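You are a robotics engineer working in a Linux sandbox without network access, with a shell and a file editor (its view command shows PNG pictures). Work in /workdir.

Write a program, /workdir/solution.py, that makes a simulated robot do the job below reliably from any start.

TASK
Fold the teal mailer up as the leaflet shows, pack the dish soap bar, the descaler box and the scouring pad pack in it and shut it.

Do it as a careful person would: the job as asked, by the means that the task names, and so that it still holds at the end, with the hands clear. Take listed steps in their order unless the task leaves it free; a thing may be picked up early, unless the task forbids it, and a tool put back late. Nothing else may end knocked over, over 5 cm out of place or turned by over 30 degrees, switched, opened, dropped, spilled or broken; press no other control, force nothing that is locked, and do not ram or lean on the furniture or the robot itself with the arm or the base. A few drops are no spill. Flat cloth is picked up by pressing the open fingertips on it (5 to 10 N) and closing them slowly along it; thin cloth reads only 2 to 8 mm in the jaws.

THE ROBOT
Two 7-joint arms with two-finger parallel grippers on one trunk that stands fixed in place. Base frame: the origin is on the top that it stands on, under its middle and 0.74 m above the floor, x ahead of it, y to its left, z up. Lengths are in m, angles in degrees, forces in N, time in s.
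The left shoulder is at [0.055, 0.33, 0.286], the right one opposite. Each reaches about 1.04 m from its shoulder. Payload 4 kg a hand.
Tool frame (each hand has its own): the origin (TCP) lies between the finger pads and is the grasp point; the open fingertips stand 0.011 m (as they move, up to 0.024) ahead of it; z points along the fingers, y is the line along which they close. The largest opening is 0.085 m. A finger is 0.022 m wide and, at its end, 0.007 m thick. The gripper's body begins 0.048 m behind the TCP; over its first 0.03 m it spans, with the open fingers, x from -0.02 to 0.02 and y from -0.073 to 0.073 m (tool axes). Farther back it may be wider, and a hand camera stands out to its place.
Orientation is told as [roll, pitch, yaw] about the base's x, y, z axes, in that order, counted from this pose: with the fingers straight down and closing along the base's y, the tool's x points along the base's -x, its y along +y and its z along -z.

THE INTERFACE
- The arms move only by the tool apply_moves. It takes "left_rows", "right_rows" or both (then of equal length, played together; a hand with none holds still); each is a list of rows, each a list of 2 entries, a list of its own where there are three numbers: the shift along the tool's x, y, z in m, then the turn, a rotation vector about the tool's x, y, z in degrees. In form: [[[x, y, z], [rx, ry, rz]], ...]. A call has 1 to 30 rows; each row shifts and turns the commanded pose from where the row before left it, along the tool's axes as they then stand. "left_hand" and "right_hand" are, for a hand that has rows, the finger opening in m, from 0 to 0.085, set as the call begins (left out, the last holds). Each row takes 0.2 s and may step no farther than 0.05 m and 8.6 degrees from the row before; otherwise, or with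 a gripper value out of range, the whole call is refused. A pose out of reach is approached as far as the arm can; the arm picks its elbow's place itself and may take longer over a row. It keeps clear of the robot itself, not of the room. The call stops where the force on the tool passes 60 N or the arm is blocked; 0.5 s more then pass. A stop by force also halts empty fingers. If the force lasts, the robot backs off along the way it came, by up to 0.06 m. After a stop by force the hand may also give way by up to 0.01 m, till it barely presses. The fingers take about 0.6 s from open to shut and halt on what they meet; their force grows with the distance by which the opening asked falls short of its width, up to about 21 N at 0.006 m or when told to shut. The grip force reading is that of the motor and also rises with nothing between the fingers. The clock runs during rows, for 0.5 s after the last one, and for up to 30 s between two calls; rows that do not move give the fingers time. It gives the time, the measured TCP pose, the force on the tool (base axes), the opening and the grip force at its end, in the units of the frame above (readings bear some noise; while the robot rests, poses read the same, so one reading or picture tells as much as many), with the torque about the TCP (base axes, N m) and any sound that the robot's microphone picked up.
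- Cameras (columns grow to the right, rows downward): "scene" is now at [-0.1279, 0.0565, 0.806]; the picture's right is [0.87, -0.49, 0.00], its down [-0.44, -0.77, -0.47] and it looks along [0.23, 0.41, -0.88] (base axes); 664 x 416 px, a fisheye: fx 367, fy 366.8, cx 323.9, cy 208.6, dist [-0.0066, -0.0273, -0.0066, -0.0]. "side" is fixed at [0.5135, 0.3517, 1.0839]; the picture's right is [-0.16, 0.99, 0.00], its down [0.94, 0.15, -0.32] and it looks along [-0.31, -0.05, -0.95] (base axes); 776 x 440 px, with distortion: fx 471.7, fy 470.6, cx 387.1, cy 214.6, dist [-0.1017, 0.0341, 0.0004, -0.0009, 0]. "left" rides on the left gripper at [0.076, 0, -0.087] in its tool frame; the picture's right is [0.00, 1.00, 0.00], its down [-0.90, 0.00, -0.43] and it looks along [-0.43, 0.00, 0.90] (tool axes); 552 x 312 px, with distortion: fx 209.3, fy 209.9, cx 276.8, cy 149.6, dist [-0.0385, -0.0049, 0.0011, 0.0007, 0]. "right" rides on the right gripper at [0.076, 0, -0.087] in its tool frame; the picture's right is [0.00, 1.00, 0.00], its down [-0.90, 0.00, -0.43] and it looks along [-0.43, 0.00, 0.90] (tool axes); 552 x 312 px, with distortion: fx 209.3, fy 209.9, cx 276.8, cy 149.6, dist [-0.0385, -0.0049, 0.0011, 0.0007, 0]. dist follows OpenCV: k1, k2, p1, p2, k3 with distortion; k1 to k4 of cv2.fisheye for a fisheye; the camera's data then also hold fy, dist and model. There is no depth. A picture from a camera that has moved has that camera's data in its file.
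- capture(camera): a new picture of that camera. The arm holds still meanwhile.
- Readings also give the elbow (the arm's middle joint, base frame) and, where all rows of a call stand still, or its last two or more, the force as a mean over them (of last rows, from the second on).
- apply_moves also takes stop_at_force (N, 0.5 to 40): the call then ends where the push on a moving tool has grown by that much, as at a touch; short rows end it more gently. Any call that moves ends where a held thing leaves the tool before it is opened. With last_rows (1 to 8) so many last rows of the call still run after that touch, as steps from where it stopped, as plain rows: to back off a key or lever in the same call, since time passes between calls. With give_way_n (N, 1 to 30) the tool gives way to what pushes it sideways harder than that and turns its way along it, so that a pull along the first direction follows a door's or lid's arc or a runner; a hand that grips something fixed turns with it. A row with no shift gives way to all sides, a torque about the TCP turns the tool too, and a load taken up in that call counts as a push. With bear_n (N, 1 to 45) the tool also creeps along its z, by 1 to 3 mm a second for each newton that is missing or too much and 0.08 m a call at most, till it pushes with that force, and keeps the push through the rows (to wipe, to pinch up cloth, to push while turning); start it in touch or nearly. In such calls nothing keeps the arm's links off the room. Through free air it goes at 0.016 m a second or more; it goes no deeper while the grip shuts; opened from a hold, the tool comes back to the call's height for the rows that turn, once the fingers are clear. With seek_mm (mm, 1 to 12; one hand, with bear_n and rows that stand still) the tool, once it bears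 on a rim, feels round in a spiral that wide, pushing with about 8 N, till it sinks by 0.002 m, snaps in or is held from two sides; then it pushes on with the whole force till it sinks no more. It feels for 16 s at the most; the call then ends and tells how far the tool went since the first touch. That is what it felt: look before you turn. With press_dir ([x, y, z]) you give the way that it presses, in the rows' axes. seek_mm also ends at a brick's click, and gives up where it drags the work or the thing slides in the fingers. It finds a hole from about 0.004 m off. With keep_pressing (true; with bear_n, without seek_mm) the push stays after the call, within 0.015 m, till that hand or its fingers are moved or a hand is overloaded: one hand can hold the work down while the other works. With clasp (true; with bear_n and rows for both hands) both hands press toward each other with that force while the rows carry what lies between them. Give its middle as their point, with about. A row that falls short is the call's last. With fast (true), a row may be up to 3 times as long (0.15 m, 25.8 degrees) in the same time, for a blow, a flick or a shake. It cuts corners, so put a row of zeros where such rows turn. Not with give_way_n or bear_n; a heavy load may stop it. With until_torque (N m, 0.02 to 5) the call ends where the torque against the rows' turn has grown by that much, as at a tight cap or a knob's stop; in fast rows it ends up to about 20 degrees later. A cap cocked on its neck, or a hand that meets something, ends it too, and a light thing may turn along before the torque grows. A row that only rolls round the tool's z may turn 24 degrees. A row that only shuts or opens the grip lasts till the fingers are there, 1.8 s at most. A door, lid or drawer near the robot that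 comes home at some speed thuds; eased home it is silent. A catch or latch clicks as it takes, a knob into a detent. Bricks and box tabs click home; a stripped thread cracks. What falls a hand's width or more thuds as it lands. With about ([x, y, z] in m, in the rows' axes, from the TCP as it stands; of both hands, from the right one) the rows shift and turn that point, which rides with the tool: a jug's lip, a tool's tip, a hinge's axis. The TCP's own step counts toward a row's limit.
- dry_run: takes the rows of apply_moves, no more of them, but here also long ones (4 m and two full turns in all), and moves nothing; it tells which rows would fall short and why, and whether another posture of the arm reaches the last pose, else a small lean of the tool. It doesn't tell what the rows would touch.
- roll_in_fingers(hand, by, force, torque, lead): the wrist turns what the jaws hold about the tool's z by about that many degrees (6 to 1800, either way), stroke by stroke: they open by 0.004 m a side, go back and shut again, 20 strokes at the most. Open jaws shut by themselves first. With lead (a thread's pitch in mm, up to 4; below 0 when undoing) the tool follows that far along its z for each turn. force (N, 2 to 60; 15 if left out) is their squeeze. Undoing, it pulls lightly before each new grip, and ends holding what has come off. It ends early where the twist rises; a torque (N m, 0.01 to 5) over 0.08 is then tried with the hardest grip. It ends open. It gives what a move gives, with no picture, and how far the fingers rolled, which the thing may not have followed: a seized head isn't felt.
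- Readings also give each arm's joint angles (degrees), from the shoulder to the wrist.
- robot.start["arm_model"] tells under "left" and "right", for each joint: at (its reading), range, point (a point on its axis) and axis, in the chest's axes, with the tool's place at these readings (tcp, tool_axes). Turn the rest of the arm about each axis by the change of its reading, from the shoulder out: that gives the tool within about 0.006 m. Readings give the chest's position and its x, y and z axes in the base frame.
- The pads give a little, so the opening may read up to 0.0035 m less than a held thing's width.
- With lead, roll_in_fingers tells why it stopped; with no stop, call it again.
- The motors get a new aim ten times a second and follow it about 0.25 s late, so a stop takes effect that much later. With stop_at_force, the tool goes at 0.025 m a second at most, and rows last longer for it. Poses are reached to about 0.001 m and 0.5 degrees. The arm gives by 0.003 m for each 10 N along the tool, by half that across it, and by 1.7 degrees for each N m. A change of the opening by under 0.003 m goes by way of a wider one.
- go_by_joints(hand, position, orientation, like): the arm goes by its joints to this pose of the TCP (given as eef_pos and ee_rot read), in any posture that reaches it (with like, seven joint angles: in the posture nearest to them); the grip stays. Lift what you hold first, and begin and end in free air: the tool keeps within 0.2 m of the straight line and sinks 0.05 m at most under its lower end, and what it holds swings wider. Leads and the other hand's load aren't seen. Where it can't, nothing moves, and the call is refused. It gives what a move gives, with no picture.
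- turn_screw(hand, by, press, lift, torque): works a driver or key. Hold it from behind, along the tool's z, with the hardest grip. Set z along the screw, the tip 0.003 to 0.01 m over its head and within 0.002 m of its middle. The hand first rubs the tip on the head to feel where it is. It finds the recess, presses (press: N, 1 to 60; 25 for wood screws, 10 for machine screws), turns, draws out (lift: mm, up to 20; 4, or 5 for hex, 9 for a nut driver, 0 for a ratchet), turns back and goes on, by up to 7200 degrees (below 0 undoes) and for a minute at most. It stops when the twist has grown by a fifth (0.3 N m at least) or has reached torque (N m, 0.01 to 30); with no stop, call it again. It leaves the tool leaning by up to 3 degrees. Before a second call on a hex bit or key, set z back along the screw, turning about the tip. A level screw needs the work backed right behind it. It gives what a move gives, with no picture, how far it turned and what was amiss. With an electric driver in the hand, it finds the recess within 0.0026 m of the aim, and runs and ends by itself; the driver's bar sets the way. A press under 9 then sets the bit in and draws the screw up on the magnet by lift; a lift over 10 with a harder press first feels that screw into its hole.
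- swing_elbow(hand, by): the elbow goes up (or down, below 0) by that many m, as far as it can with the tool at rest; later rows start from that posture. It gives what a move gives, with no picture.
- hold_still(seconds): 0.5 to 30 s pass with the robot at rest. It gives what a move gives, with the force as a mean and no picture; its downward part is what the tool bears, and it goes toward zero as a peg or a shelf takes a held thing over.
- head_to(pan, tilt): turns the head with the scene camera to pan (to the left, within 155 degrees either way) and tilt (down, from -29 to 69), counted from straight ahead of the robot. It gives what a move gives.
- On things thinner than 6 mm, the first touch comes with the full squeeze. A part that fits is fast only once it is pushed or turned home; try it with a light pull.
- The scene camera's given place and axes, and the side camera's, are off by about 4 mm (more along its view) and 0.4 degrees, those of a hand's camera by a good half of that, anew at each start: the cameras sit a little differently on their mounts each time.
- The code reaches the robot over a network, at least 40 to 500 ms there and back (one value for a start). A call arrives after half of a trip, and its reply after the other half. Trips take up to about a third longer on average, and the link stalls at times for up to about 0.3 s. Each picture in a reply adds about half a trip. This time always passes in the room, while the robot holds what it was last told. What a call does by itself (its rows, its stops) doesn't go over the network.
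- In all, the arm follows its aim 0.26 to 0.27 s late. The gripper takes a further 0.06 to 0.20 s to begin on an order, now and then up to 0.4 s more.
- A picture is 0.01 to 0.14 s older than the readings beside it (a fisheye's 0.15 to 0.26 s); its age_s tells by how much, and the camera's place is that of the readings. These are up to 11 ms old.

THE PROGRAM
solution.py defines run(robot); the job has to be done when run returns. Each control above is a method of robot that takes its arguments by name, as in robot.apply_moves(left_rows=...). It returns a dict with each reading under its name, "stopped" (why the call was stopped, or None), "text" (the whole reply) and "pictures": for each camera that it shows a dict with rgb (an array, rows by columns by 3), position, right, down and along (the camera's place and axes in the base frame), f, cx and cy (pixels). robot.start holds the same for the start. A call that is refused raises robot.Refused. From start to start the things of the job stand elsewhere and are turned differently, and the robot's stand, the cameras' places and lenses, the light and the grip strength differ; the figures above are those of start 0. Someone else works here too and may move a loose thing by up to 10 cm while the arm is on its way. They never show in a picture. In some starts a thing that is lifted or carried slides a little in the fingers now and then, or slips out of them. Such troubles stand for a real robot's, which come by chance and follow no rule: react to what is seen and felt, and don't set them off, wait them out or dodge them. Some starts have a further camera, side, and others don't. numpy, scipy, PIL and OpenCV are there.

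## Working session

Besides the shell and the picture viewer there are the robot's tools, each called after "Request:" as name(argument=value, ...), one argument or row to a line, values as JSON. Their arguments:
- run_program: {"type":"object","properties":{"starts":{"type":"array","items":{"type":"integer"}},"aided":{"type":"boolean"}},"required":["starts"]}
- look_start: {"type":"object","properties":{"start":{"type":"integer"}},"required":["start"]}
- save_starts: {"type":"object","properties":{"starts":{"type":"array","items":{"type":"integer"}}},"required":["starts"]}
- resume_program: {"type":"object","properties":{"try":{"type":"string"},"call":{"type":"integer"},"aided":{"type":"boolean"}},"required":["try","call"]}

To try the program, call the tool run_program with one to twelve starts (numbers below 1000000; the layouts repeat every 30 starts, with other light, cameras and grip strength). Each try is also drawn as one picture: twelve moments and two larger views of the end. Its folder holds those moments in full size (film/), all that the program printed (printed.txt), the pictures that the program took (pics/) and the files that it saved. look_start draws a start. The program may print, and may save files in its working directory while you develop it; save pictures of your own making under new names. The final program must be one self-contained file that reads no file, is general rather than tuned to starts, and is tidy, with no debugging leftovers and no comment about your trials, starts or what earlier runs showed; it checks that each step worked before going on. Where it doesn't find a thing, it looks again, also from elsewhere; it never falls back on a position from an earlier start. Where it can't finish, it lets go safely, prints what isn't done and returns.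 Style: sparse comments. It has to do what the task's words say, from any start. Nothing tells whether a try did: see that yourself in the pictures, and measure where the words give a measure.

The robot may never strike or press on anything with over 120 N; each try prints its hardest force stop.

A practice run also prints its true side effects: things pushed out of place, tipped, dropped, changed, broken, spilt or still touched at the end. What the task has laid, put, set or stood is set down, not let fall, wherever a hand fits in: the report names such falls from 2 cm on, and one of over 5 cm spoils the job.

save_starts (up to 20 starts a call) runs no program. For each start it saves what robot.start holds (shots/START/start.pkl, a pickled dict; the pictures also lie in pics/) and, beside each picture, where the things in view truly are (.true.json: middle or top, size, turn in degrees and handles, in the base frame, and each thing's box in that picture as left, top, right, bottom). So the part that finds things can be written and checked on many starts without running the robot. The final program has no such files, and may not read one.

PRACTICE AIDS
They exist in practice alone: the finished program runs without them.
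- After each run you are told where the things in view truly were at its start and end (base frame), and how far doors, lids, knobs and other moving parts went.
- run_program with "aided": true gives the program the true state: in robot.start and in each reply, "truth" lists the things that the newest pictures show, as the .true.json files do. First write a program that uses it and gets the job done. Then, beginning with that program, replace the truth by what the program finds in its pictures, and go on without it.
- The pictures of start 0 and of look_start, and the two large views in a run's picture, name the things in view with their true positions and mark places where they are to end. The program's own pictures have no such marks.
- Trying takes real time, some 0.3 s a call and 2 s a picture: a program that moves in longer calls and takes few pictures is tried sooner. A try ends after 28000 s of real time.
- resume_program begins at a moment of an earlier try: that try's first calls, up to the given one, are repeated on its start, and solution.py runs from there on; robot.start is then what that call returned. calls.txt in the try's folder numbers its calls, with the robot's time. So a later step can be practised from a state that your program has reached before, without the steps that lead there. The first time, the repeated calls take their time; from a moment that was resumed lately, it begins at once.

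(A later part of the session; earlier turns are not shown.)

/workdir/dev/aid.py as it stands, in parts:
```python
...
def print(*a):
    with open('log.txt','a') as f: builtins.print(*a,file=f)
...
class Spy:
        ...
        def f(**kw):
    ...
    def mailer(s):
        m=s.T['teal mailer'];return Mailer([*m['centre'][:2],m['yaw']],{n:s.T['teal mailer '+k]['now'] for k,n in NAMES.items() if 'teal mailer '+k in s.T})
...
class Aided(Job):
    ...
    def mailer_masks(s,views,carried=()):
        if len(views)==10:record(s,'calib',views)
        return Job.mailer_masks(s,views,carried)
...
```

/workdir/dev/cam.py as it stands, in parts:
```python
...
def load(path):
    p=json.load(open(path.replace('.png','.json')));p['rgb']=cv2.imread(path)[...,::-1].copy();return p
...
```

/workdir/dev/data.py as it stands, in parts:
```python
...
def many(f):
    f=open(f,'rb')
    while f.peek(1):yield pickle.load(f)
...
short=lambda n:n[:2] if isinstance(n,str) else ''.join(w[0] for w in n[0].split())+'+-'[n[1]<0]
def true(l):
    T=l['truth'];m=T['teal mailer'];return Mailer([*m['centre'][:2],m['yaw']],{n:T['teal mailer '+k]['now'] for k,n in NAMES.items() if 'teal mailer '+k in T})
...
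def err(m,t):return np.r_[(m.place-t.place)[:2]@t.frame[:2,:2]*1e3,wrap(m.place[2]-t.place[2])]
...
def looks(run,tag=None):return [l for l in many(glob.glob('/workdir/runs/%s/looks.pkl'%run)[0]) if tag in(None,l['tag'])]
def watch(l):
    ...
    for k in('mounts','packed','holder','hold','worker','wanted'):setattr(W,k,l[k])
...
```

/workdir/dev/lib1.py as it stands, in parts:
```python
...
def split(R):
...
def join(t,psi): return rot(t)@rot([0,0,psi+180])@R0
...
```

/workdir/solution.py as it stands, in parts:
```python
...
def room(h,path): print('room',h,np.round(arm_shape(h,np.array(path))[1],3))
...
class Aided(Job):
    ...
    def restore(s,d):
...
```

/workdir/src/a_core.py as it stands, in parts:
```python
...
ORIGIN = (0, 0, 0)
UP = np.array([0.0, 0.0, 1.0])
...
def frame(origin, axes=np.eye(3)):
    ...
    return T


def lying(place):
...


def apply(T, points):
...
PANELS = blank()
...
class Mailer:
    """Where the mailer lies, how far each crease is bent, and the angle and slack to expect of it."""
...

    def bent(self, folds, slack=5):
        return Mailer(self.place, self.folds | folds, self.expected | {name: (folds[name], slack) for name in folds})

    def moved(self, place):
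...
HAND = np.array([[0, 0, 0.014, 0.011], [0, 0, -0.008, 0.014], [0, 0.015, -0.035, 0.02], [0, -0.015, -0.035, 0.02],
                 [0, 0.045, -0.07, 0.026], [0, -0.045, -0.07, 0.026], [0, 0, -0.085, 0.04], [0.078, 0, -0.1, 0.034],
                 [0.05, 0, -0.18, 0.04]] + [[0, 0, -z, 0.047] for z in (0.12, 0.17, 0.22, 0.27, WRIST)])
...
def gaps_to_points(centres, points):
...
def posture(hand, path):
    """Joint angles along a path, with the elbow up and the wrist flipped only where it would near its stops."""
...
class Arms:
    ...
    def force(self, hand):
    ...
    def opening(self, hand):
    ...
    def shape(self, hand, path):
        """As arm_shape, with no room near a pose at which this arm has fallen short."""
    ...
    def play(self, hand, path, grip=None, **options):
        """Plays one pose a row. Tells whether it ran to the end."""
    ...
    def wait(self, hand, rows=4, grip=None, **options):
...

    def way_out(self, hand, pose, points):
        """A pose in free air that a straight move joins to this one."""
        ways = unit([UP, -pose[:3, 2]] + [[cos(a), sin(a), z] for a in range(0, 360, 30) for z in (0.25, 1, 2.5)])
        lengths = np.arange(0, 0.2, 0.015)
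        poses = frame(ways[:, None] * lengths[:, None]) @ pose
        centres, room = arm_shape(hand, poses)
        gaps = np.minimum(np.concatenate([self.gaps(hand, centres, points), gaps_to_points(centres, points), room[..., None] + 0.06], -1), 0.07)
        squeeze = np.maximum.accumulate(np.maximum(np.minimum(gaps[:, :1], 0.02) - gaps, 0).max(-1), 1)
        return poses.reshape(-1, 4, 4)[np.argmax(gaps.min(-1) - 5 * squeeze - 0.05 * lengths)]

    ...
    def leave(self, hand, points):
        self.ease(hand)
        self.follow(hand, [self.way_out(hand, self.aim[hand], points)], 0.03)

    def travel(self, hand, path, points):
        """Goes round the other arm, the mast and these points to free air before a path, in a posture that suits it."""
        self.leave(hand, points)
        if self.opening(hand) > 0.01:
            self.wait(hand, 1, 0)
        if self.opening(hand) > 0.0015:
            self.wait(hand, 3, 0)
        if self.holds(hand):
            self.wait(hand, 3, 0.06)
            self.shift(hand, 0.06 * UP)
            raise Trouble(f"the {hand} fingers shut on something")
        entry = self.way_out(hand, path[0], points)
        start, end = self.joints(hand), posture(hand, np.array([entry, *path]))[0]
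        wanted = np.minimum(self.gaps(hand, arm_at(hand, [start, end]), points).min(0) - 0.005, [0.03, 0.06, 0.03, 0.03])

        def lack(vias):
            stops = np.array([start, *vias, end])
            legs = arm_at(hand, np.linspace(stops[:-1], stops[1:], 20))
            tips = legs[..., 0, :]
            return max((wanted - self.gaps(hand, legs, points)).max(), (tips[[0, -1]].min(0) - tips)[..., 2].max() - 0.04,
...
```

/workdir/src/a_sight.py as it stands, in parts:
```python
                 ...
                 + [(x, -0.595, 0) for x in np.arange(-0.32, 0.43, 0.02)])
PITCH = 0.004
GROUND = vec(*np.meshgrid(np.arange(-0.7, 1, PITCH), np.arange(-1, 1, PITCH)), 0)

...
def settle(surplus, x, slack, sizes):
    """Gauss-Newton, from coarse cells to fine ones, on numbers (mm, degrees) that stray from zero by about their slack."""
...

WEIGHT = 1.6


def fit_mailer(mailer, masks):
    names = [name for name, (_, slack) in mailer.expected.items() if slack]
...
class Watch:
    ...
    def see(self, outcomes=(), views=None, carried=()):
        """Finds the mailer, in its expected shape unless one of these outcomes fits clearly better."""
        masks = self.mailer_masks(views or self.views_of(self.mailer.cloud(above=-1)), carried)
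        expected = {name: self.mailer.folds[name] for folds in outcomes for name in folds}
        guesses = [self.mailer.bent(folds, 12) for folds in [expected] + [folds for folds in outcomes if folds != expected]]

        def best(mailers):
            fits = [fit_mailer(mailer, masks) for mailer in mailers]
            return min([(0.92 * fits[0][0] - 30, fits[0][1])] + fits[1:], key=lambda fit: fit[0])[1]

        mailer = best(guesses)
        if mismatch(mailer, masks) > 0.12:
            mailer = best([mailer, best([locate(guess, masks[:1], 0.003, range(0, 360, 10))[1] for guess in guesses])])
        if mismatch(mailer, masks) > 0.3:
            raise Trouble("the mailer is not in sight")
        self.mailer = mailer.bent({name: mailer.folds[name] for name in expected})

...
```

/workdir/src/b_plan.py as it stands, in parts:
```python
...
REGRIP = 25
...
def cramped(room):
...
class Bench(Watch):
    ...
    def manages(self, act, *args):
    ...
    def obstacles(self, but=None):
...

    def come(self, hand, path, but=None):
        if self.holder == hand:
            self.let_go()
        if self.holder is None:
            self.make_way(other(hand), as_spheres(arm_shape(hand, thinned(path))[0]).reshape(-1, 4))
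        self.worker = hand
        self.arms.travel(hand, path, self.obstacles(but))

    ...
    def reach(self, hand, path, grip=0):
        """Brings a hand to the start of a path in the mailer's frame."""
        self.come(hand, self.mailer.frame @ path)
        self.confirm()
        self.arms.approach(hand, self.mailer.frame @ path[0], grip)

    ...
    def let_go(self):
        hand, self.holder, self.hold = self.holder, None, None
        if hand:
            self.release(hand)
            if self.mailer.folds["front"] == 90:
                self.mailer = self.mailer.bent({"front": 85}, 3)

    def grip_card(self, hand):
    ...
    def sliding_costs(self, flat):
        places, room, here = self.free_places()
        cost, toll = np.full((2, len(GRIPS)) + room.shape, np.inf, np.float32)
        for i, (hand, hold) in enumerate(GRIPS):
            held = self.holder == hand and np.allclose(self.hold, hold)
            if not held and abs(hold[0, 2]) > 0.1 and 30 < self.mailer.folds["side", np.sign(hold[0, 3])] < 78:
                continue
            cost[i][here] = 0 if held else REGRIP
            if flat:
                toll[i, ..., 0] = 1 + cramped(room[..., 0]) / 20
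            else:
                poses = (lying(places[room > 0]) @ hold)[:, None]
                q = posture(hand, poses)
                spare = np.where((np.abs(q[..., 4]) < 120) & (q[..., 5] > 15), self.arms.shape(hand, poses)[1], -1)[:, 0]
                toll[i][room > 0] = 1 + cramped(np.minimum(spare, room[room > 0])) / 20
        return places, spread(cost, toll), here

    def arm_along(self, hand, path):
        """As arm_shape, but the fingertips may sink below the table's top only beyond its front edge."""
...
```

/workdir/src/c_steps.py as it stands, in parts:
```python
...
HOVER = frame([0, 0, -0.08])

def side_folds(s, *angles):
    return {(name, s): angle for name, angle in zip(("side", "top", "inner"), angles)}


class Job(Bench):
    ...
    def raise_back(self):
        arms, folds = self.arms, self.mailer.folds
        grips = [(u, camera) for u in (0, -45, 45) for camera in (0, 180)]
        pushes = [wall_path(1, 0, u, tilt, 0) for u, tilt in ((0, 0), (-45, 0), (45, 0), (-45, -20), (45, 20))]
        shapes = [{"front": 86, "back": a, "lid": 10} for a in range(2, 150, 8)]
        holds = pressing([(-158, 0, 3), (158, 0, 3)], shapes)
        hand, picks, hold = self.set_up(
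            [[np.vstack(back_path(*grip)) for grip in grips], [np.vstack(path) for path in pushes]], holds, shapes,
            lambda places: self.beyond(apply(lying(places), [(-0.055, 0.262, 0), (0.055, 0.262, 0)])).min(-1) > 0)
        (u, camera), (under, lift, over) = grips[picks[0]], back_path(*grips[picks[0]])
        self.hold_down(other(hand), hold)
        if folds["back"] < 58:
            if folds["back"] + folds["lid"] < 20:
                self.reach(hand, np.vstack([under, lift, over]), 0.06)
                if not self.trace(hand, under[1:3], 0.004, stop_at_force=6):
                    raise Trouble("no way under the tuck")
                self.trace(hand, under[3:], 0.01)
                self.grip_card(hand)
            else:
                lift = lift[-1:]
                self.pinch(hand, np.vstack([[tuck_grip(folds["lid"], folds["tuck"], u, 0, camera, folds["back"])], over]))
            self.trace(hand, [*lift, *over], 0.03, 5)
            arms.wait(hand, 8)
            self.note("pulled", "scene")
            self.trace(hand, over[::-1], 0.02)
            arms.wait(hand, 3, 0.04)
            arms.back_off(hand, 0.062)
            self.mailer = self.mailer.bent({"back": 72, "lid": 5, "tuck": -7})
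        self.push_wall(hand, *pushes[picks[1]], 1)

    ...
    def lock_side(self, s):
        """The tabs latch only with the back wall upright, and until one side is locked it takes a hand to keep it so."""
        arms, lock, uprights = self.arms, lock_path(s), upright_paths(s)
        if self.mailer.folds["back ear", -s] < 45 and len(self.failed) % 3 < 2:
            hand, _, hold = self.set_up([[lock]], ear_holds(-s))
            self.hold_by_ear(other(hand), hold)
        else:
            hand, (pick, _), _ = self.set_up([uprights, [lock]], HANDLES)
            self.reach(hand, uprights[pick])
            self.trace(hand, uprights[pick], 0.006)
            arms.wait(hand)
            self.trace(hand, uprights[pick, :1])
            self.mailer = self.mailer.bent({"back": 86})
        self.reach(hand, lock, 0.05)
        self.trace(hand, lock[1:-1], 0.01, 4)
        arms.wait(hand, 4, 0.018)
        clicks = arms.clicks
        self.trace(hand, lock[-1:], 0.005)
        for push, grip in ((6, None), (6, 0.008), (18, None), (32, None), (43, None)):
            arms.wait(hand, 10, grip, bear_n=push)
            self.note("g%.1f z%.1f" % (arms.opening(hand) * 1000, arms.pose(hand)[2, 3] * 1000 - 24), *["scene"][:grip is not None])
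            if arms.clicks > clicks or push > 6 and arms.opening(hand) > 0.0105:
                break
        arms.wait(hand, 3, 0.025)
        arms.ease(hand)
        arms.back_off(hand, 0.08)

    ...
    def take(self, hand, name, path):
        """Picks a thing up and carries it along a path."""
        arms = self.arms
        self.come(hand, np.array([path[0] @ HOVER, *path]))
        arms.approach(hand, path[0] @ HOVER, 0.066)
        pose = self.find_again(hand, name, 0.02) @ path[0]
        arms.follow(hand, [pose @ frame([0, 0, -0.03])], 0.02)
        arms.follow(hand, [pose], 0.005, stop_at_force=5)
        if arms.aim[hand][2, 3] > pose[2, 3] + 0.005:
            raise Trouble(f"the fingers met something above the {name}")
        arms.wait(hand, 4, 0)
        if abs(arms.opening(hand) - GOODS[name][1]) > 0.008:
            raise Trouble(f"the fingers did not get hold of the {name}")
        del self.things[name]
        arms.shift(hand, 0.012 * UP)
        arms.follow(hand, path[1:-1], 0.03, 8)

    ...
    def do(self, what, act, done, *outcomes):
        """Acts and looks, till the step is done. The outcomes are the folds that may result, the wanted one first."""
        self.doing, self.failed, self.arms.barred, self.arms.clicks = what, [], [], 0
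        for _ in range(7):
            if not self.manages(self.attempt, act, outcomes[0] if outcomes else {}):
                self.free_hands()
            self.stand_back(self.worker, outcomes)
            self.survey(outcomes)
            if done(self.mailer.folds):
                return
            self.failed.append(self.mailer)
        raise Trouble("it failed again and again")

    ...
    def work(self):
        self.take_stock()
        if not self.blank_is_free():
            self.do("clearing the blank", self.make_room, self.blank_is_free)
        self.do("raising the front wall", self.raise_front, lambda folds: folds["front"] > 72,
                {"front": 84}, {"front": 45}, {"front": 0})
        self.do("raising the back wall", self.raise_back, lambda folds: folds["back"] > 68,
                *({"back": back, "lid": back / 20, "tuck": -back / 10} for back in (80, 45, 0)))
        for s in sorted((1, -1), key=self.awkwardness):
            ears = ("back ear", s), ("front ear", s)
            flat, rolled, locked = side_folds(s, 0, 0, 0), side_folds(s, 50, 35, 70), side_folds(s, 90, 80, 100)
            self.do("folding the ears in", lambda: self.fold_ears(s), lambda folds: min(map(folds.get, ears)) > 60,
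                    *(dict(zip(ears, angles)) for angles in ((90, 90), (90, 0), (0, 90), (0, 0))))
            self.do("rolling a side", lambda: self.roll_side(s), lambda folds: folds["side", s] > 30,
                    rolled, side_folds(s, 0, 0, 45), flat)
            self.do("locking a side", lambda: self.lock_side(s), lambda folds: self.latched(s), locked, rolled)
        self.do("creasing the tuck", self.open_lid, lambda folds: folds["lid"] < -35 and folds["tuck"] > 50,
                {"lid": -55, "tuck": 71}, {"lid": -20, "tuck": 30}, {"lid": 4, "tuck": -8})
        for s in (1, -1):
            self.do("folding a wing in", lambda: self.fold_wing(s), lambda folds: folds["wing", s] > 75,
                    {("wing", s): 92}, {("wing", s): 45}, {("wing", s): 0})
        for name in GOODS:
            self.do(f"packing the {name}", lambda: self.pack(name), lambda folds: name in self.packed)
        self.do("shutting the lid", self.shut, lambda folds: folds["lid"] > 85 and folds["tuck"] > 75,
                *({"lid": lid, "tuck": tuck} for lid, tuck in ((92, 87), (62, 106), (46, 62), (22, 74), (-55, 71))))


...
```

View /workdir/a.png

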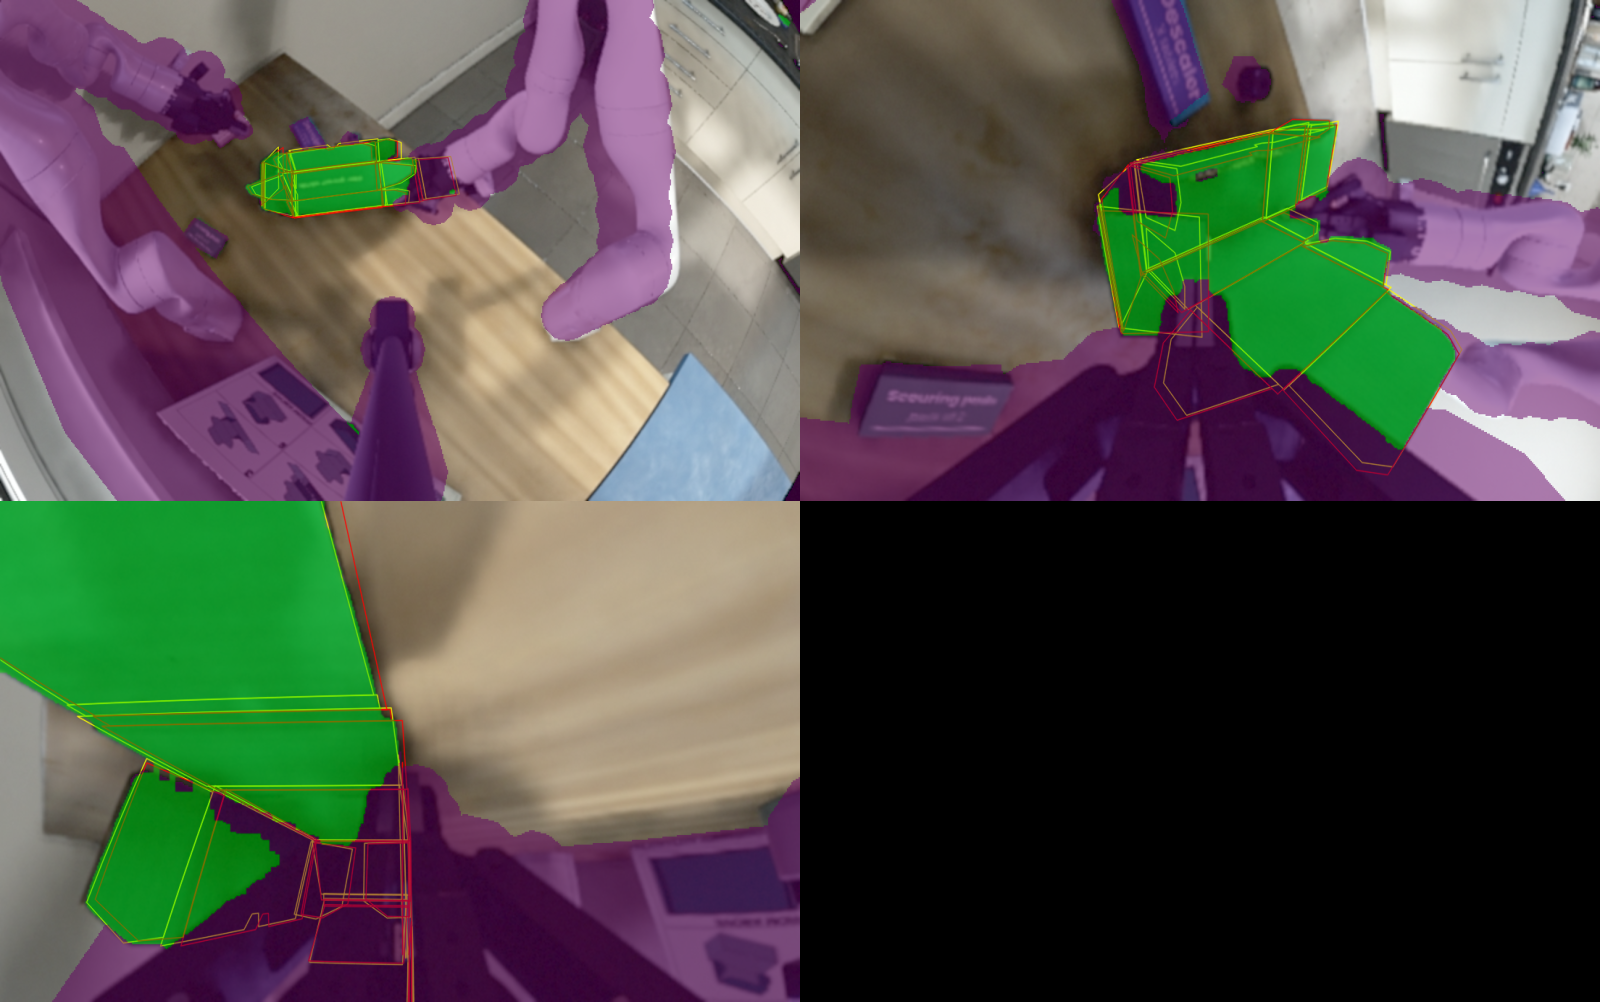

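```bash
cd /workdir; export OMP_NUM_THREADS=1 OPENBLAS_NUM_THREADS=1; cat > dev/fb.py <<'E'
# true - expected fold angle by step (mean~sd), and the fitted - true in brackets is not included
import sys;sys.path.insert(0,'/workdir/dev')
from data import *
import collections
D=collections.defaultdict(lambda:collections.defaultdict(list))
for run in sys.argv[1:]:
  for l in many(glob.glob('/workdir/runs/%s/looks.pkl'%run)[0]):
    if l['tag']!='see':continue
    t=true(l);p,f,e=l['mailer']
    for k in PANELS:
        if any(k in o for o in l['outcomes']):continue
        x,s=e.get(k,(f[k],0));D[l['doing'][:14]][short(k).rstrip('+-'),int(round(x/20)*20),s].append((t.folds[k]-x,t.folds[k]))
for step,d in D.items():
    print(step,*['%s@%d/%d: %.0f~%.0f(%.0f~%.0f)'%(*k,*np.mean(v,0)[:1],np.std(v,0)[0],np.mean(v,0)[1],np.std(v,0)[1]) for k,v in d.items() if k[2] or np.sqrt(np.mean(np.square(v),0)[0])>1.5],sep='; ')
E
python3 dev/fb.py 071_start96 071_start100 071_start104
```

```text
looking round
raising the fr; fe@0/0: -2~4(-2~4)
raising the ba; fr@80/5: -0~0(84~1); fe@0/0: -12~1(-12~1); be@0/0: -1~2(-1~2); fr@80/3: -2~2(83~2); ba@80/5: 1~1(73~1); li@0/5: 0~3(1~2); tu@0/5: -2~1(-4~5); ba@0/5: -0~0(0~0)
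folding the ea; fr@80/3: -2~2(83~2); ba@80/5: -3~4(82~8); li@20/5: -8~1(5~1); tu@-20/5: 2~0(-12~0); fe@0/0: -12~1(-12~1); be@0/0: -6~2(-6~2); w@0/0: 1~3(1~3); be@80/5: 1~5(88~3); fe@80/5: -1~0(89~0); s@80/5: 2~3(90~0); t@80/5: 6~5(86~5); i@100/5: -6~5(94~5); li@0/5: -3~0(1~0); tu@0/5: -0~1(-9~0); be@100/5: -2~0(90~0)
rolling a side; fr@80/3: 2~3(87~3); ba@80/5: -4~4(81~9); li@20/5: -8~0(5~0); tu@-20/5: 2~0(-12~0); fe@80/5: -2~1(88~1); be@80/5: -0~4(88~3); w@0/0: 1~3(1~3); fe@0/0: -12~1(-12~1); be@0/0: -6~1(-6~1); s@80/5: 2~3(90~0); t@80/5: 6~5(86~5); i@100/5: -6~5(94~5); li@0/5: -3~0(0~0); tu@0/5: -0~1(-9~0); be@100/5: -6~3(86~3); fe@100/5: -9~1(85~1)
locking a side; fr@80/3: -0~2(85~2); ba@80/5: -3~5(85~7); li@20/5: -9~1(4~1); tu@-20/5: 2~0(-12~0); fe@80/5: -2~1(88~1); be@80/5: 0~4(88~3); w@0/0: 0~3(0~3); s@60/5: 12~18(65~19); t@20/5: 21~31(46~27); i@60/5: -8~14(50~15); fe@0/0: -12~1(-12~1); be@0/0: -3~2(-3~2); s@80/5: 2~3(90~0); t@80/5: 5~6(85~6); i@100/5: -6~6(94~6); i@80/5: -14~18(59~19); li@0/5: -3~0(0~0); tu@0/5: -0~0(-9~0); t@40/5: 20~26(55~24); be@100/5: -6~3(85~3); s@40/5: 2~0(51~0); fe@100/5: -7~1(87~1)
creasing the t; ba@80/5: 2~3(88~3); li@20/5: -9~0(4~0); tu@-20/5: 2~0(-12~0); fe@80/5: -0~0(90~0); be@80/5: 1~3(89~0); w@0/0: 1~3(1~3); s@80/5: 2~2(90~0); t@80/5: 3~4(83~4); i@100/5: -3~4(97~4); li@0/5: -3~0(0~0); tu@0/5: -1~0(-9~0); be@100/5: -2~0(90~0); fe@100/5: -5~0(90~0); s@100/5: -5~0(90~0)
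folding a wing; fr@80/3: 5~0(90~0); ba@80/5: -1~0(85~0); li@-60/5: 1~3(-57~1); tu@60/5: 1~2(70~2); fe@80/5: -0~0(90~0); be@80/5: 1~3(89~0); w@0/0: -0~3(-0~3); s@80/5: 2~2(90~0); t@80/5: 3~4(83~4); i@100/5: -4~4(96~4); w@100/5: 2~2(95~0); tu@80/5: -4~2(69~2); be@100/5: -2~0(90~0); fe@100/5: -5~0(90~0); s@100/5: -5~0(90~0)
packing the di; fr@80/3: 5~0(90~0); ba@80/5: -1~0(85~0); li@-60/5: 1~3(-58~1); tu@60/5: -1~2(69~1); fe@80/5: -0~0(90~0); be@80/5: 2~4(89~0); w@100/5: 2~2(95~0); s@80/5: 1~2(90~0); t@80/5: 3~4(83~4); i@100/5: -3~4(97~4); tu@80/5: -6~0(67~0); be@100/5: -2~0(90~0); fe@100/5: -5~0(90~0); s@100/5: -5~0(90~0)
packing the de; fr@80/3: 5~0(90~0); ba@80/5: -1~0(85~0); li@-60/5: 1~3(-58~1); tu@60/5: -1~2(68~1); fe@80/5: -0~0(90~0); be@80/5: 1~3(89~0); w@100/5: 2~2(95~0); s@80/5: 2~2(90~0); t@80/5: 3~5(83~5); i@100/5: -4~5(96~5); tu@80/5: -6~0(67~0); be@100/5: -2~0(90~0); fe@100/5: -5~0(90~0); s@100/5: -5~0(90~0)
packing the sc; fr@80/3: 5~0(90~0); ba@80/5: -1~0(85~0); li@-60/5: 0~3(-57~1); tu@60/5: -0~2(69~1); fe@80/5: -0~0(90~0); be@80/5: 1~3(89~0); w@100/5: 2~2(95~0); s@80/5: 1~2(90~0); t@80/5: 2~4(82~4); i@100/5: -3~4(97~4); tu@80/5: -6~0(67~0); be@100/5: -2~0(90~0); fe@100/5: -5~0(90~0); s@100/5: -5~0(90~0)
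shutting the l; fr@80/3: 5~0(90~0); ba@80/5: 1~3(87~3); li@-60/5: 1~3(-57~1); tu@60/5: -1~2(69~1); fe@80/5: -0~0(90~0); be@80/5: 1~3(89~0); w@100/5: 2~2(95~0); s@80/5: 2~2(90~0); t@80/5: 3~4(83~4); i@100/5: -3~4(97~4); tu@80/5: -6~0(67~0); be@100/5: -2~0(90~0); fe@100/5: -5~0(90~0); s@100/5: -5~0(90~0)
```

```bash
cd /workdir; export OMP_NUM_THREADS=1 OPENBLAS_NUM_THREADS=1; cat > dev/pv.py <<'E'
# pose-fit variants on recorded looks
import sys;sys.path.insert(0,'/workdir/dev')
from data import *
import collections
NOM={'front ear':[-12,89],'back ear':[-6,88],'side':[50,90],'top':[35,82],'inner':[60,97],'lid':[3,-57,91],'tuck':[-9,70,88],'wing':[94]}
def nominal(m,t,sl):
    f,e=dict(m.folds),dict(m.expected)
    for k in PANELS:
        n=k if isinstance(k,str) else k[0]
        if n in NOM and (k in e and f['back']>50 or 'ear' in n and f[n[:-4]]>60):
            f[k]=min(NOM[n],key=lambda a:abs(a-e.get(k,(0,))[0]));e[k]=(f[k],sl)
    if min(f['side',1],f['side',-1])>80:f['front']=90;e['front']=(90,0);e['back']=(86,sl)
    return Mailer(m.place,f,e)
def fit(mailer,masks,ps,sizes=(40,40,24,24,14,8,8,6,6)):
    names=[n for n,(_,s) in mailer.expected.items() if s];angles,slack=np.reshape([mailer.expected[n] for n in names],(-1,2)).T
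    def varied(x):return Mailer(mailer.place+x[:3]/[1000,1000,2],mailer.folds|dict(zip(names,angles+x[3:])),mailer.expected)
    def surplus(x,size):
        model=varied(x);return np.concatenate([m.surplus(model,size) for m in masks])
    return varied(settle(surplus,np.r_[0,0,0,[mailer.folds[n] for n in names]-angles],np.r_[ps,ps,ps,slack],sizes)[1])
if __name__=='__main__':
  R=[]
  for run in sys.argv[2:]:
    for l in many(glob.glob('/workdir/runs/%s/looks.pkl'%run)[0]):
        if l['tag']!='see' or l['outcomes'] or l['doing'][:4] in('look','rais') or l['truth']['teal mailer']['tilt']>20:continue
        W,V=watch(l);t=true(l)
        if W.wanted and W.wanted not in W.things and W.wanted not in W.packed:continue
        M=W.mailer_masks(V);r={'prior':W.mailer,'as is':fit(W.mailer,M,30.)}
        for sl in(1.,2.):
            for ps in(1.,2.,30.):r['s%g p%g'%(sl,ps)]=fit(nominal(W.mailer,t,sl),M,ps,(14,8,8,6,6))
        R.append((run[9:],l['n'],l['doing'][:9],{k:err(m,t) for k,m in r.items()}))
  pickle.dump(R,open(sys.argv[1],'wb'))
E
(python3 dev/pv.py /tmp/a.pkl 071_start96 071_start100 071_start92 & python3 dev/pv.py /tmp/b.pkl 071_start104 071_start97; wait)
cat > dev/pvs.py <<'E'
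import pickle,numpy as np
np.set_printoptions(suppress=True,legacy='1.25',linewidth=170)
R=sum((pickle.load(open('/tmp/%s.pkl'%x,'rb')) for x in 'ab'),[]);print(len(R))
for k in R[0][3]:
    e=np.array([r[3][k] for r in R]);n=np.hypot(e[:,0],e[:,1]);print('%-10s'%k,'mean',e.mean(0).round(1),'rms',np.sqrt((e**2).mean(0)).round(1),*['%s#%d %s %.0f,%.0f'%(*R[i][:3],*e[i,:2]) for i in np.argsort(-n)[:3]],sep=' | ')
E
python3 dev/pvs.py
```

```text
93
prior      | mean | [-0.3  0.3  0. ] | rms | [2.3 1.8 0.7] | 97#226 folding t 8,-2 | 96#183 folding t 7,-1 | 104#372 locking a -6,-1
as is      | mean | [-0.7  0.4  0.1] | rms | [2.  2.1 0.6] | 104#415 locking a -8,-0 | 104#372 locking a -7,-2 | 104#1001 shutting  -1,7
s1 p1      | mean | [-0.4  0.4  0. ] | rms | [1.4 1.5 0.5] | 104#1001 shutting  -0,6 | 104#480 locking a -1,5 | 104#280 folding t 4,1
s1 p2      | mean | [-0.5  0.5  0. ] | rms | [1.5 1.6 0.5] | 104#1001 shutting  0,6 | 104#480 locking a -2,5 | 104#280 folding t 4,2
s1 p30     | mean | [-0.5  0.5  0.1] | rms | [1.5 1.6 0.5] | 104#1001 shutting  -0,6 | 104#480 locking a -2,5 | 104#468 locking a -1,4
s2 p1      | mean | [-0.4  0.5  0. ] | rms | [1.5 1.5 0.5] | 104#1001 shutting  1,6 | 104#480 locking a -1,5 | 104#372 locking a -4,-3
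s2 p2      | mean | [-0.4  0.5  0. ] | rms | [1.5 1.6 0.5] | 104#1001 shutting  -0,6 | 104#480 locking a -0,5 | 104#280 folding t 4,2
s2 p30     | mean | [-0.4  0.5  0. ] | rms | [1.5 1.6 0.6] | 104#1001 shutting  -1,6 | 104#480 locking a 0,5 | 104#468 locking a -1,4
```

```bash
cd /workdir; export OMP_NUM_THREADS=1 OPENBLAS_NUM_THREADS=1; cat > dev/ed.py <<'E'
def rep(f,*pairs):
    f='/workdir/'+{'a':'src/a_core.py','s':'src/a_sight.py','b':'src/b_plan.py','c':'src/c_steps.py'}.get(f,f);t=open(f).read()
    for a,b in zip(pairs[::2],pairs[1::2]):
        assert t.count(a)==1,(t.count(a),a[:60]);t=t.replace(a,b)
    open(f,'w').write(t)
E
cat > /tmp/e.py <<'E'
import sys;sys.path.insert(0,'/workdir/dev')
from ed import rep
rep('a','''    def bent(self, folds, slack=5):
        return Mailer(self.place, self.folds | folds, self.expected | {name: (folds[name], slack) for name in folds})
''','''    def bent(self, folds, slack=2):
        expected = {name: (angle, slack + 3 * (name == "back")) for name, angle in folds.items()}
        return Mailer(self.place, self.folds | folds, self.expected | expected)
''',
'''    def way_out(self, hand, pose, points):
''','''    def way_out(self, hand, pose, points, grip):
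''',
'''        gaps = np.minimum(np.concatenate([self.gaps(hand, centres, points), gaps_to_points(centres, points), room[..., None] + 0.06], -1), 0.07)
''','''        fingers = [apply(poses, HAND[:4, :3] * [1, 0.5, 1] + [0, y, 0]) for y in (grip / 2, -grip / 2)]
        gaps = [self.gaps(hand, centres, points), room[..., None] + 0.06] + [gaps_to_points(part, points) for part in (centres, *fingers)]
        gaps = np.minimum(np.concatenate(gaps, -1), 0.07)
''',
'[self.way_out(hand, self.aim[hand], points)]','[self.way_out(hand, self.aim[hand], points, self.opening(hand))]',
'def travel(self, hand, path, points):','def travel(self, hand, path, points, grip=0):',
'self.way_out(hand, path[0], points)','self.way_out(hand, path[0], points, grip)')
rep('s','''WEIGHT = 1.6


''','','PITCH = 0.004\n','WEIGHT, PITCH = 1.6, 0.004\n',
'mailer.bent({name: mailer.folds[name] for name in expected})','mailer.bent({name: mailer.folds[name] for name in expected}, 5)')
rep('b','def come(self, hand, path, but=None):','def come(self, hand, path, grip=0):',
'self.arms.travel(hand, path, self.obstacles(but))','self.arms.travel(hand, path, self.obstacles(), grip)',
'self.come(hand, self.mailer.frame @ path)','self.come(hand, self.mailer.frame @ path, grip)',
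'''            if self.mailer.folds["front"] == 90:
                self.mailer = self.mailer.bent({"front": 85}, 3)
''','''            folds = self.mailer.folds
            if folds["front"] == 90 and max(folds["side", 1], folds["side", -1]) < 80:
                self.mailer = self.mailer.bent({"front": 84})
''',
'''            cost[i][here] = 0 if held else REGRIP
            if flat:
                toll[i, ..., 0] = 1 + cramped(room[..., 0]) / 20
            else:
                poses = (lying(places[room > 0]) @ hold)[:, None]
                q = posture(hand, poses)
                spare = np.where((np.abs(q[..., 4]) < 120) & (q[..., 5] > 15), self.arms.shape(hand, poses)[1], -1)[:, 0]
                toll[i][room > 0] = 1 + cramped(np.minimum(spare, room[room > 0])) / 20
''','''            if flat:
                cost[i][here], toll[i, ..., 0] = REGRIP, 1 + cramped(room[..., 0]) / 20
                continue
            spare = self.arms.shape(hand, self.mailer.frame @ hold @ frame([-0.058 * UP, ORIGIN]))[1].min()
            cost[i][here] = 0 if held else REGRIP + np.interp(spare, [-0.1, 0, 0.015], [2000, 80, 0])
            poses = (lying(places[room > 0]) @ hold)[:, None]
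            q = posture(hand, poses)
            spare = np.where((np.abs(q[..., 4]) < 120) & (q[..., 5] > 15), self.arms.shape(hand, poses)[1], -1)[:, 0]
            toll[i][room > 0] = 1 + cramped(np.minimum(spare, room[room > 0])) / 20
''')
rep('c','self.come(hand, np.array([path[0] @ HOVER, *path]))','self.come(hand, np.array([path[0] @ HOVER, *path]), 0.066)',
'''            self.mailer = self.mailer.bent({"back": 86})
        self.reach(hand, lock, 0.05)
''','''            self.mailer = self.mailer.bent({"back": 86})
        self.press_side(hand, lock)

    def press_side(self, hand, lock):
        arms = self.arms
        self.reach(hand, lock, 0.05)
''',
'''            arms.wait(hand, 10, grip, bear_n=push)
''','''            along = self.mailer.axes[:, 0]
            centred = frame(0.0004 * (arms.force(hand) @ along) * along) @ arms.aim[hand]
            arms.play(hand, [centred] * 10, grip, bear_n=push)
''',
'((6, None), (6, 0.008), (18, None)','((6, None), (6, 0.008), (6, None), (18, None)',
'''            if done(self.mailer.folds):
                return
''','''            if done(self.mailer.folds):
                self.mailer = self.mailer.bent(wanted)
                return
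''',
'''        for _ in range(7):
            if not self.manages(self.attempt, act, outcomes[0] if outcomes else {}):
''','''        wanted = outcomes[0] if outcomes else {}
        for _ in range(7):
            if not self.manages(self.attempt, act, wanted):
''',
'''                {"front": 84}, {"front": 45}, {"front": 0})
''','''                *(wall_folds("front", front, -front / 7) for front in (84, 45, 0)))
''',
'''*({"back": back, "lid": back / 20, "tuck": -back / 10} for back in (80, 45, 0)))''','''*(wall_folds("back", back, -back / 14) | {"lid": back / 30, "tuck": -back / 9} for back in (80, 45, 0)))''',
'''def side_folds(''','''def wall_folds(name, angle, ear):
    return {name: angle, (name + " ear", 1): ear, (name + " ear", -1): ear}


def side_folds(''',
'side_folds(s, 50, 35, 70), side_folds(s, 90, 80, 100)','side_folds(s, 50, 35, 60), side_folds(s, 90, 82, 97)',
'((90, 90), (90, 0), (0, 90), (0, 0))','((88, 88), (88, -12), (-6, 88), (-6, -12))',
'{"lid": -55, "tuck": 71}, {"lid": -20','{"lid": -57, "tuck": 70}, {"lid": -20','{("wing", s): 92}','{("wing", s): 94}',
'{"back": 72, "lid": 5, "tuck": -7}','{"back": 73, "lid": 3, "tuck": -8}')
E
python3 /tmp/e.py; cat dev/mk; cat > dev/rs.py <<'E'
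# dev/rs.py RUN N 'code' : builds solution.py that restores the state of the look at call N and runs code
import sys,os;sys.path.insert(0,'/workdir/dev')
from data import *
import base64
l=[l for l in many(glob.glob('/workdir/runs/%s/looks.pkl'%sys.argv[1])[0]) if l['n']==int(sys.argv[2])][-1]
d={k:v for k,v in l.items() if k!='views'}
open('/workdir/dev/e99.py','w').write('@guard\ndef run(J):\n    import base64;d=pickle.loads(base64.b64decode(%r));J.restore(d);J.robot.n=d["n"];J.robot.T=d["truth"]|J.robot.T;A=J.arms\n'%base64.b64encode(pickle.dumps(d))+''.join('    '+x+'\n' for x in sys.argv[3].split('\n'))+'    print("END")\n')
os.system('/workdir/dev/mk e99')
E
python3 dev/rs.py 071_start104 372 'J.press_side("left",lock_path(1));J.note("end","scene")'; tail -c 200 solution.py
```

```text
#!/bin/bash
cd /workdir; cat src/*.py dev/aid.py dev/$1.py > solution.py
lZJR9lChqcgEAAEcAAAAAAAAAAGp5AQAARwAAAAAAAAAAdXUu'));J.restore(d);J.robot.n=d["n"];J.robot.T=d["truth"]|J.robot.T;A=J.arms
    J.press_side("left",lock_path(1));J.note("end","scene")
    print("END")
```

Request:
resume_program(
  try="071_start104",
  call=372,
  aided=true,
)

```text
start 104: the program ran to its end; ended at 748 s after 20 calls; force stops 0; side effects: sink parcel left back ear is still touched; sink parcel left side is still touched; picture: runs/072_start104/film.png
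truly, at the start (base frame, m): teal mailer middle [0.15, -0.133, 0.002], turned 79.0 degrees; dish soap bar middle [0.499, 0.376, 0.009], turned -47.0 degrees; teal mailer inside top [0.146, -0.132, 0.003], turned 79.0 degrees; descaler box middle [0.459, 0.18, 0.008], turned -152.0 degrees; scouring pad pack middle [0.223, 0.382, 0.008], turned -124.0 degrees; union nut middle [0.445, 0.078, 0.013], turned 47.0 degrees; teal mailer right front ear middle [0.258, -0.039, 0.002], turned to -0.0 degrees (shut 90.0, open 0.0); teal mailer front wall middle [0.237, -0.15, 0.002], turned to -0.0 degrees (shut 90.0, open 0.0); teal mailer right outer wall middle [0.175, -0.005, 0.002], turned to -0.0 degrees (shut 90.0, open 0.0); teal mailer right wall top middle [0.183, 0.034, 0.002], turned to 0.0 degrees (shut 90.0, open 0.0); teal mailer right inner wall middle [0.19, 0.072, 0.002], turned to 0.0 degrees (shut 90.0, open 0.0); teal mailer left front ear middle [0.214, -0.261, 0.002], turned to -0.0 degrees (shut 90.0, open 0.0); teal mailer right back ear middle [0.086, -0.005, 0.002], turned to 0.0 degrees (shut 90.0, open 0.0); teal mailer left outer wall middle [0.125, -0.26, 0.002], turned to -0.0 degrees (shut 90.0, open 0.0)
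truly, at the end (base frame, m): teal mailer middle [0.337, 0.111, 0.002], turned 95.0 degrees; dish soap bar middle [0.499, 0.376, 0.009], turned -47.0 degrees; teal mailer inside top [0.333, 0.111, 0.003], turned 95.0 degrees; descaler box middle [0.459, 0.18, 0.008], turned -152.0 degrees; scouring pad pack middle [0.223, 0.382, 0.008], turned -124.0 degrees; teal mailer left back ear middle [0.295, -0.006, 0.037], turned to -0.6 degrees (shut 90.0, open 0.0); teal mailer right wall top middle [0.329, 0.201, 0.075], turned to 79.5 degrees (shut 90.0, open 0.0); teal mailer right front ear middle [0.361, 0.204, 0.039], turned to 89.4 degrees (shut 90.0, open 0.0); teal mailer right inner wall middle [0.329, 0.197, 0.04], turned to 99.9 degrees (shut 90.0, open 0.0); teal mailer right outer wall middle [0.328, 0.204, 0.038], turned to 89.7 degrees (shut 90.0, open 0.0); teal mailer left outer wall middle [0.349, -0.018, 0.002], turned to -0.0 degrees (shut 90.0, open 0.0); teal mailer left wall top middle [0.353, -0.058, 0.002], turned to 0.7 degrees (shut 90.0, open 0.0); teal mailer right back ear middle [0.299, 0.198, 0.037], turned to 89.5 degrees (shut 90.0, open 0.0); teal mailer right lid wing middle [0.274, 0.215, 0.125], turned to 0.2 degrees (shut 90.0, open 0.0); teal mailer left inner wall middle [0.356, -0.097, 0.002], turned to 0.7 degrees (shut 90.0, open 0.0); teal mailer left lid wing middle [0.294, -0.002, 0.125], turned to 0.2 degrees (shut 90.0, open 0.0)
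truly, parts that move: teal mailer right front ear turns from 90 (shut) to 0 (open) degrees: -0 at the start, -27.9 to 157.9 on the way, 89.4 at the end; teal mailer front wall turns from 90 (shut) to 0 (open) degrees: -0 at the start, -0 to 147.4 on the way, 84.3 at the end; teal mailer right outer wall turns from 90 (shut) to 0 (open) degrees: -0 at the start, -0.1 to 90.3 on the way, 89.7 at the end; teal mailer right wall top turns from 90 (shut) to 0 (open) degrees: 0 at the start, 0 to 80.1 on the way, 79.5 at the end; teal mailer right inner wall turns from 90 (shut) to 0 (open) degrees: 0 at the start, 0 to 120.2 on the way, 99.9 at the end; teal mailer left front ear turns from 90 (shut) to 0 (open) degrees: -0 at the start, -27.9 to -0 on the way, -10.5 at the end; teal mailer right back ear turns from 90 (shut) to 0 (open) degrees: 0 at the start, -7 to 151.5 on the way, 89.5 at the end; teal mailer left outer wall turns from 90 (shut) to 0 (open) degrees: -0 at the start, -5.3 to 5.2 on the way, -0 at the end
```

```bash
cd /workdir; cut -c1-150 runs/072_start104/log.txt; cat dev/fk; dev/mk e30; export OMP_NUM_THREADS=1 OPENBLAS_NUM_THREADS=1; timeout 550 dev/fk "7" "12" 2>&1 | tail -8 | cut -c1-200
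```

```text
  see slr 0.02 e-7,-1,0 #378 t713 L0.1,-0.0,-0.3 R-0.1,-0.5,15.3 M336,113,96 fr=84 ba=90 tu=-9 fe+=88 be+=82 s+=50 t+=31 i+=60 fe-=-10
g18.4 z10.3 #383 t729 L1.8,-0.5,5.7 R-1.6,0.0,13.3 M337,111,95 fe+=90 be+=90 s+=90 t+=56 i+=116
g9.6 z10.2 #385 t732 L8.5,-1.5,5.9 R-1.6,-0.1,13.6 M337,111,95 t+=59 i+=120
g9.6 z10.2 #386 t735 L1.8,-0.7,5.5 R-1.6,0.0,13.5 M337,111,95 
g9.2 z10.1 #387 t738 L0.8,-0.6,18.1 R-1.9,-0.1,13.2 M337,111,95 
g9.2 z9.9 #388 t741 L2.3,-0.2,32.2 R-1.8,-0.3,13.1 M337,111,95 t+=62 i+=118
   >> heard: click, click
g9.2 z7.5 #389 t744 L0.6,-1.3,42.7 R-1.8,-0.1,13.4 M337,111,95 t+=80 i+=100
end #392 t748 L0.4,0.4,-0.8 R-1.2,-0.8,13.5 M337,111,95 
END
#!/bin/bash
# dev/fk "a,b" "c,d" [filter]
cd /workdir; F=${3:-"python3 /workdir/dev/fsum.py"}
python3 dev/fake.py s "($1,)" "$F" > /tmp/f1.txt 2>&1 &
python3 dev/fake.py s "($2,)" "$F" > /tmp/f2.txt 2>&1; wait; cat /tmp/f1.txt /tmp/f2.txt
7 |rafr d R25 |raba c R18 <78> <94> |foea c c R24 |rosi c R24 |losi c R61 |foea c L24 |rosi c L31 |losi c L32 |crtu L107 |fowi R41 |fowi L20 |padi R19 |pade L37 |pasc L33 |shli c L27 <DONE 0.0>
49.6 s
12 |rafr d d R26 |raba c R18 <84> <101> |foea c c R24 |rosi c R21 |losi c R53 |foea c L24 |rosi c L23 |losi c L27 |crtu L107 |fowi c R25 |fowi L95 |padi c L26 |pade R13 |pasc L25 |shli c R35 <DONE 0.0
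53.7 s
```

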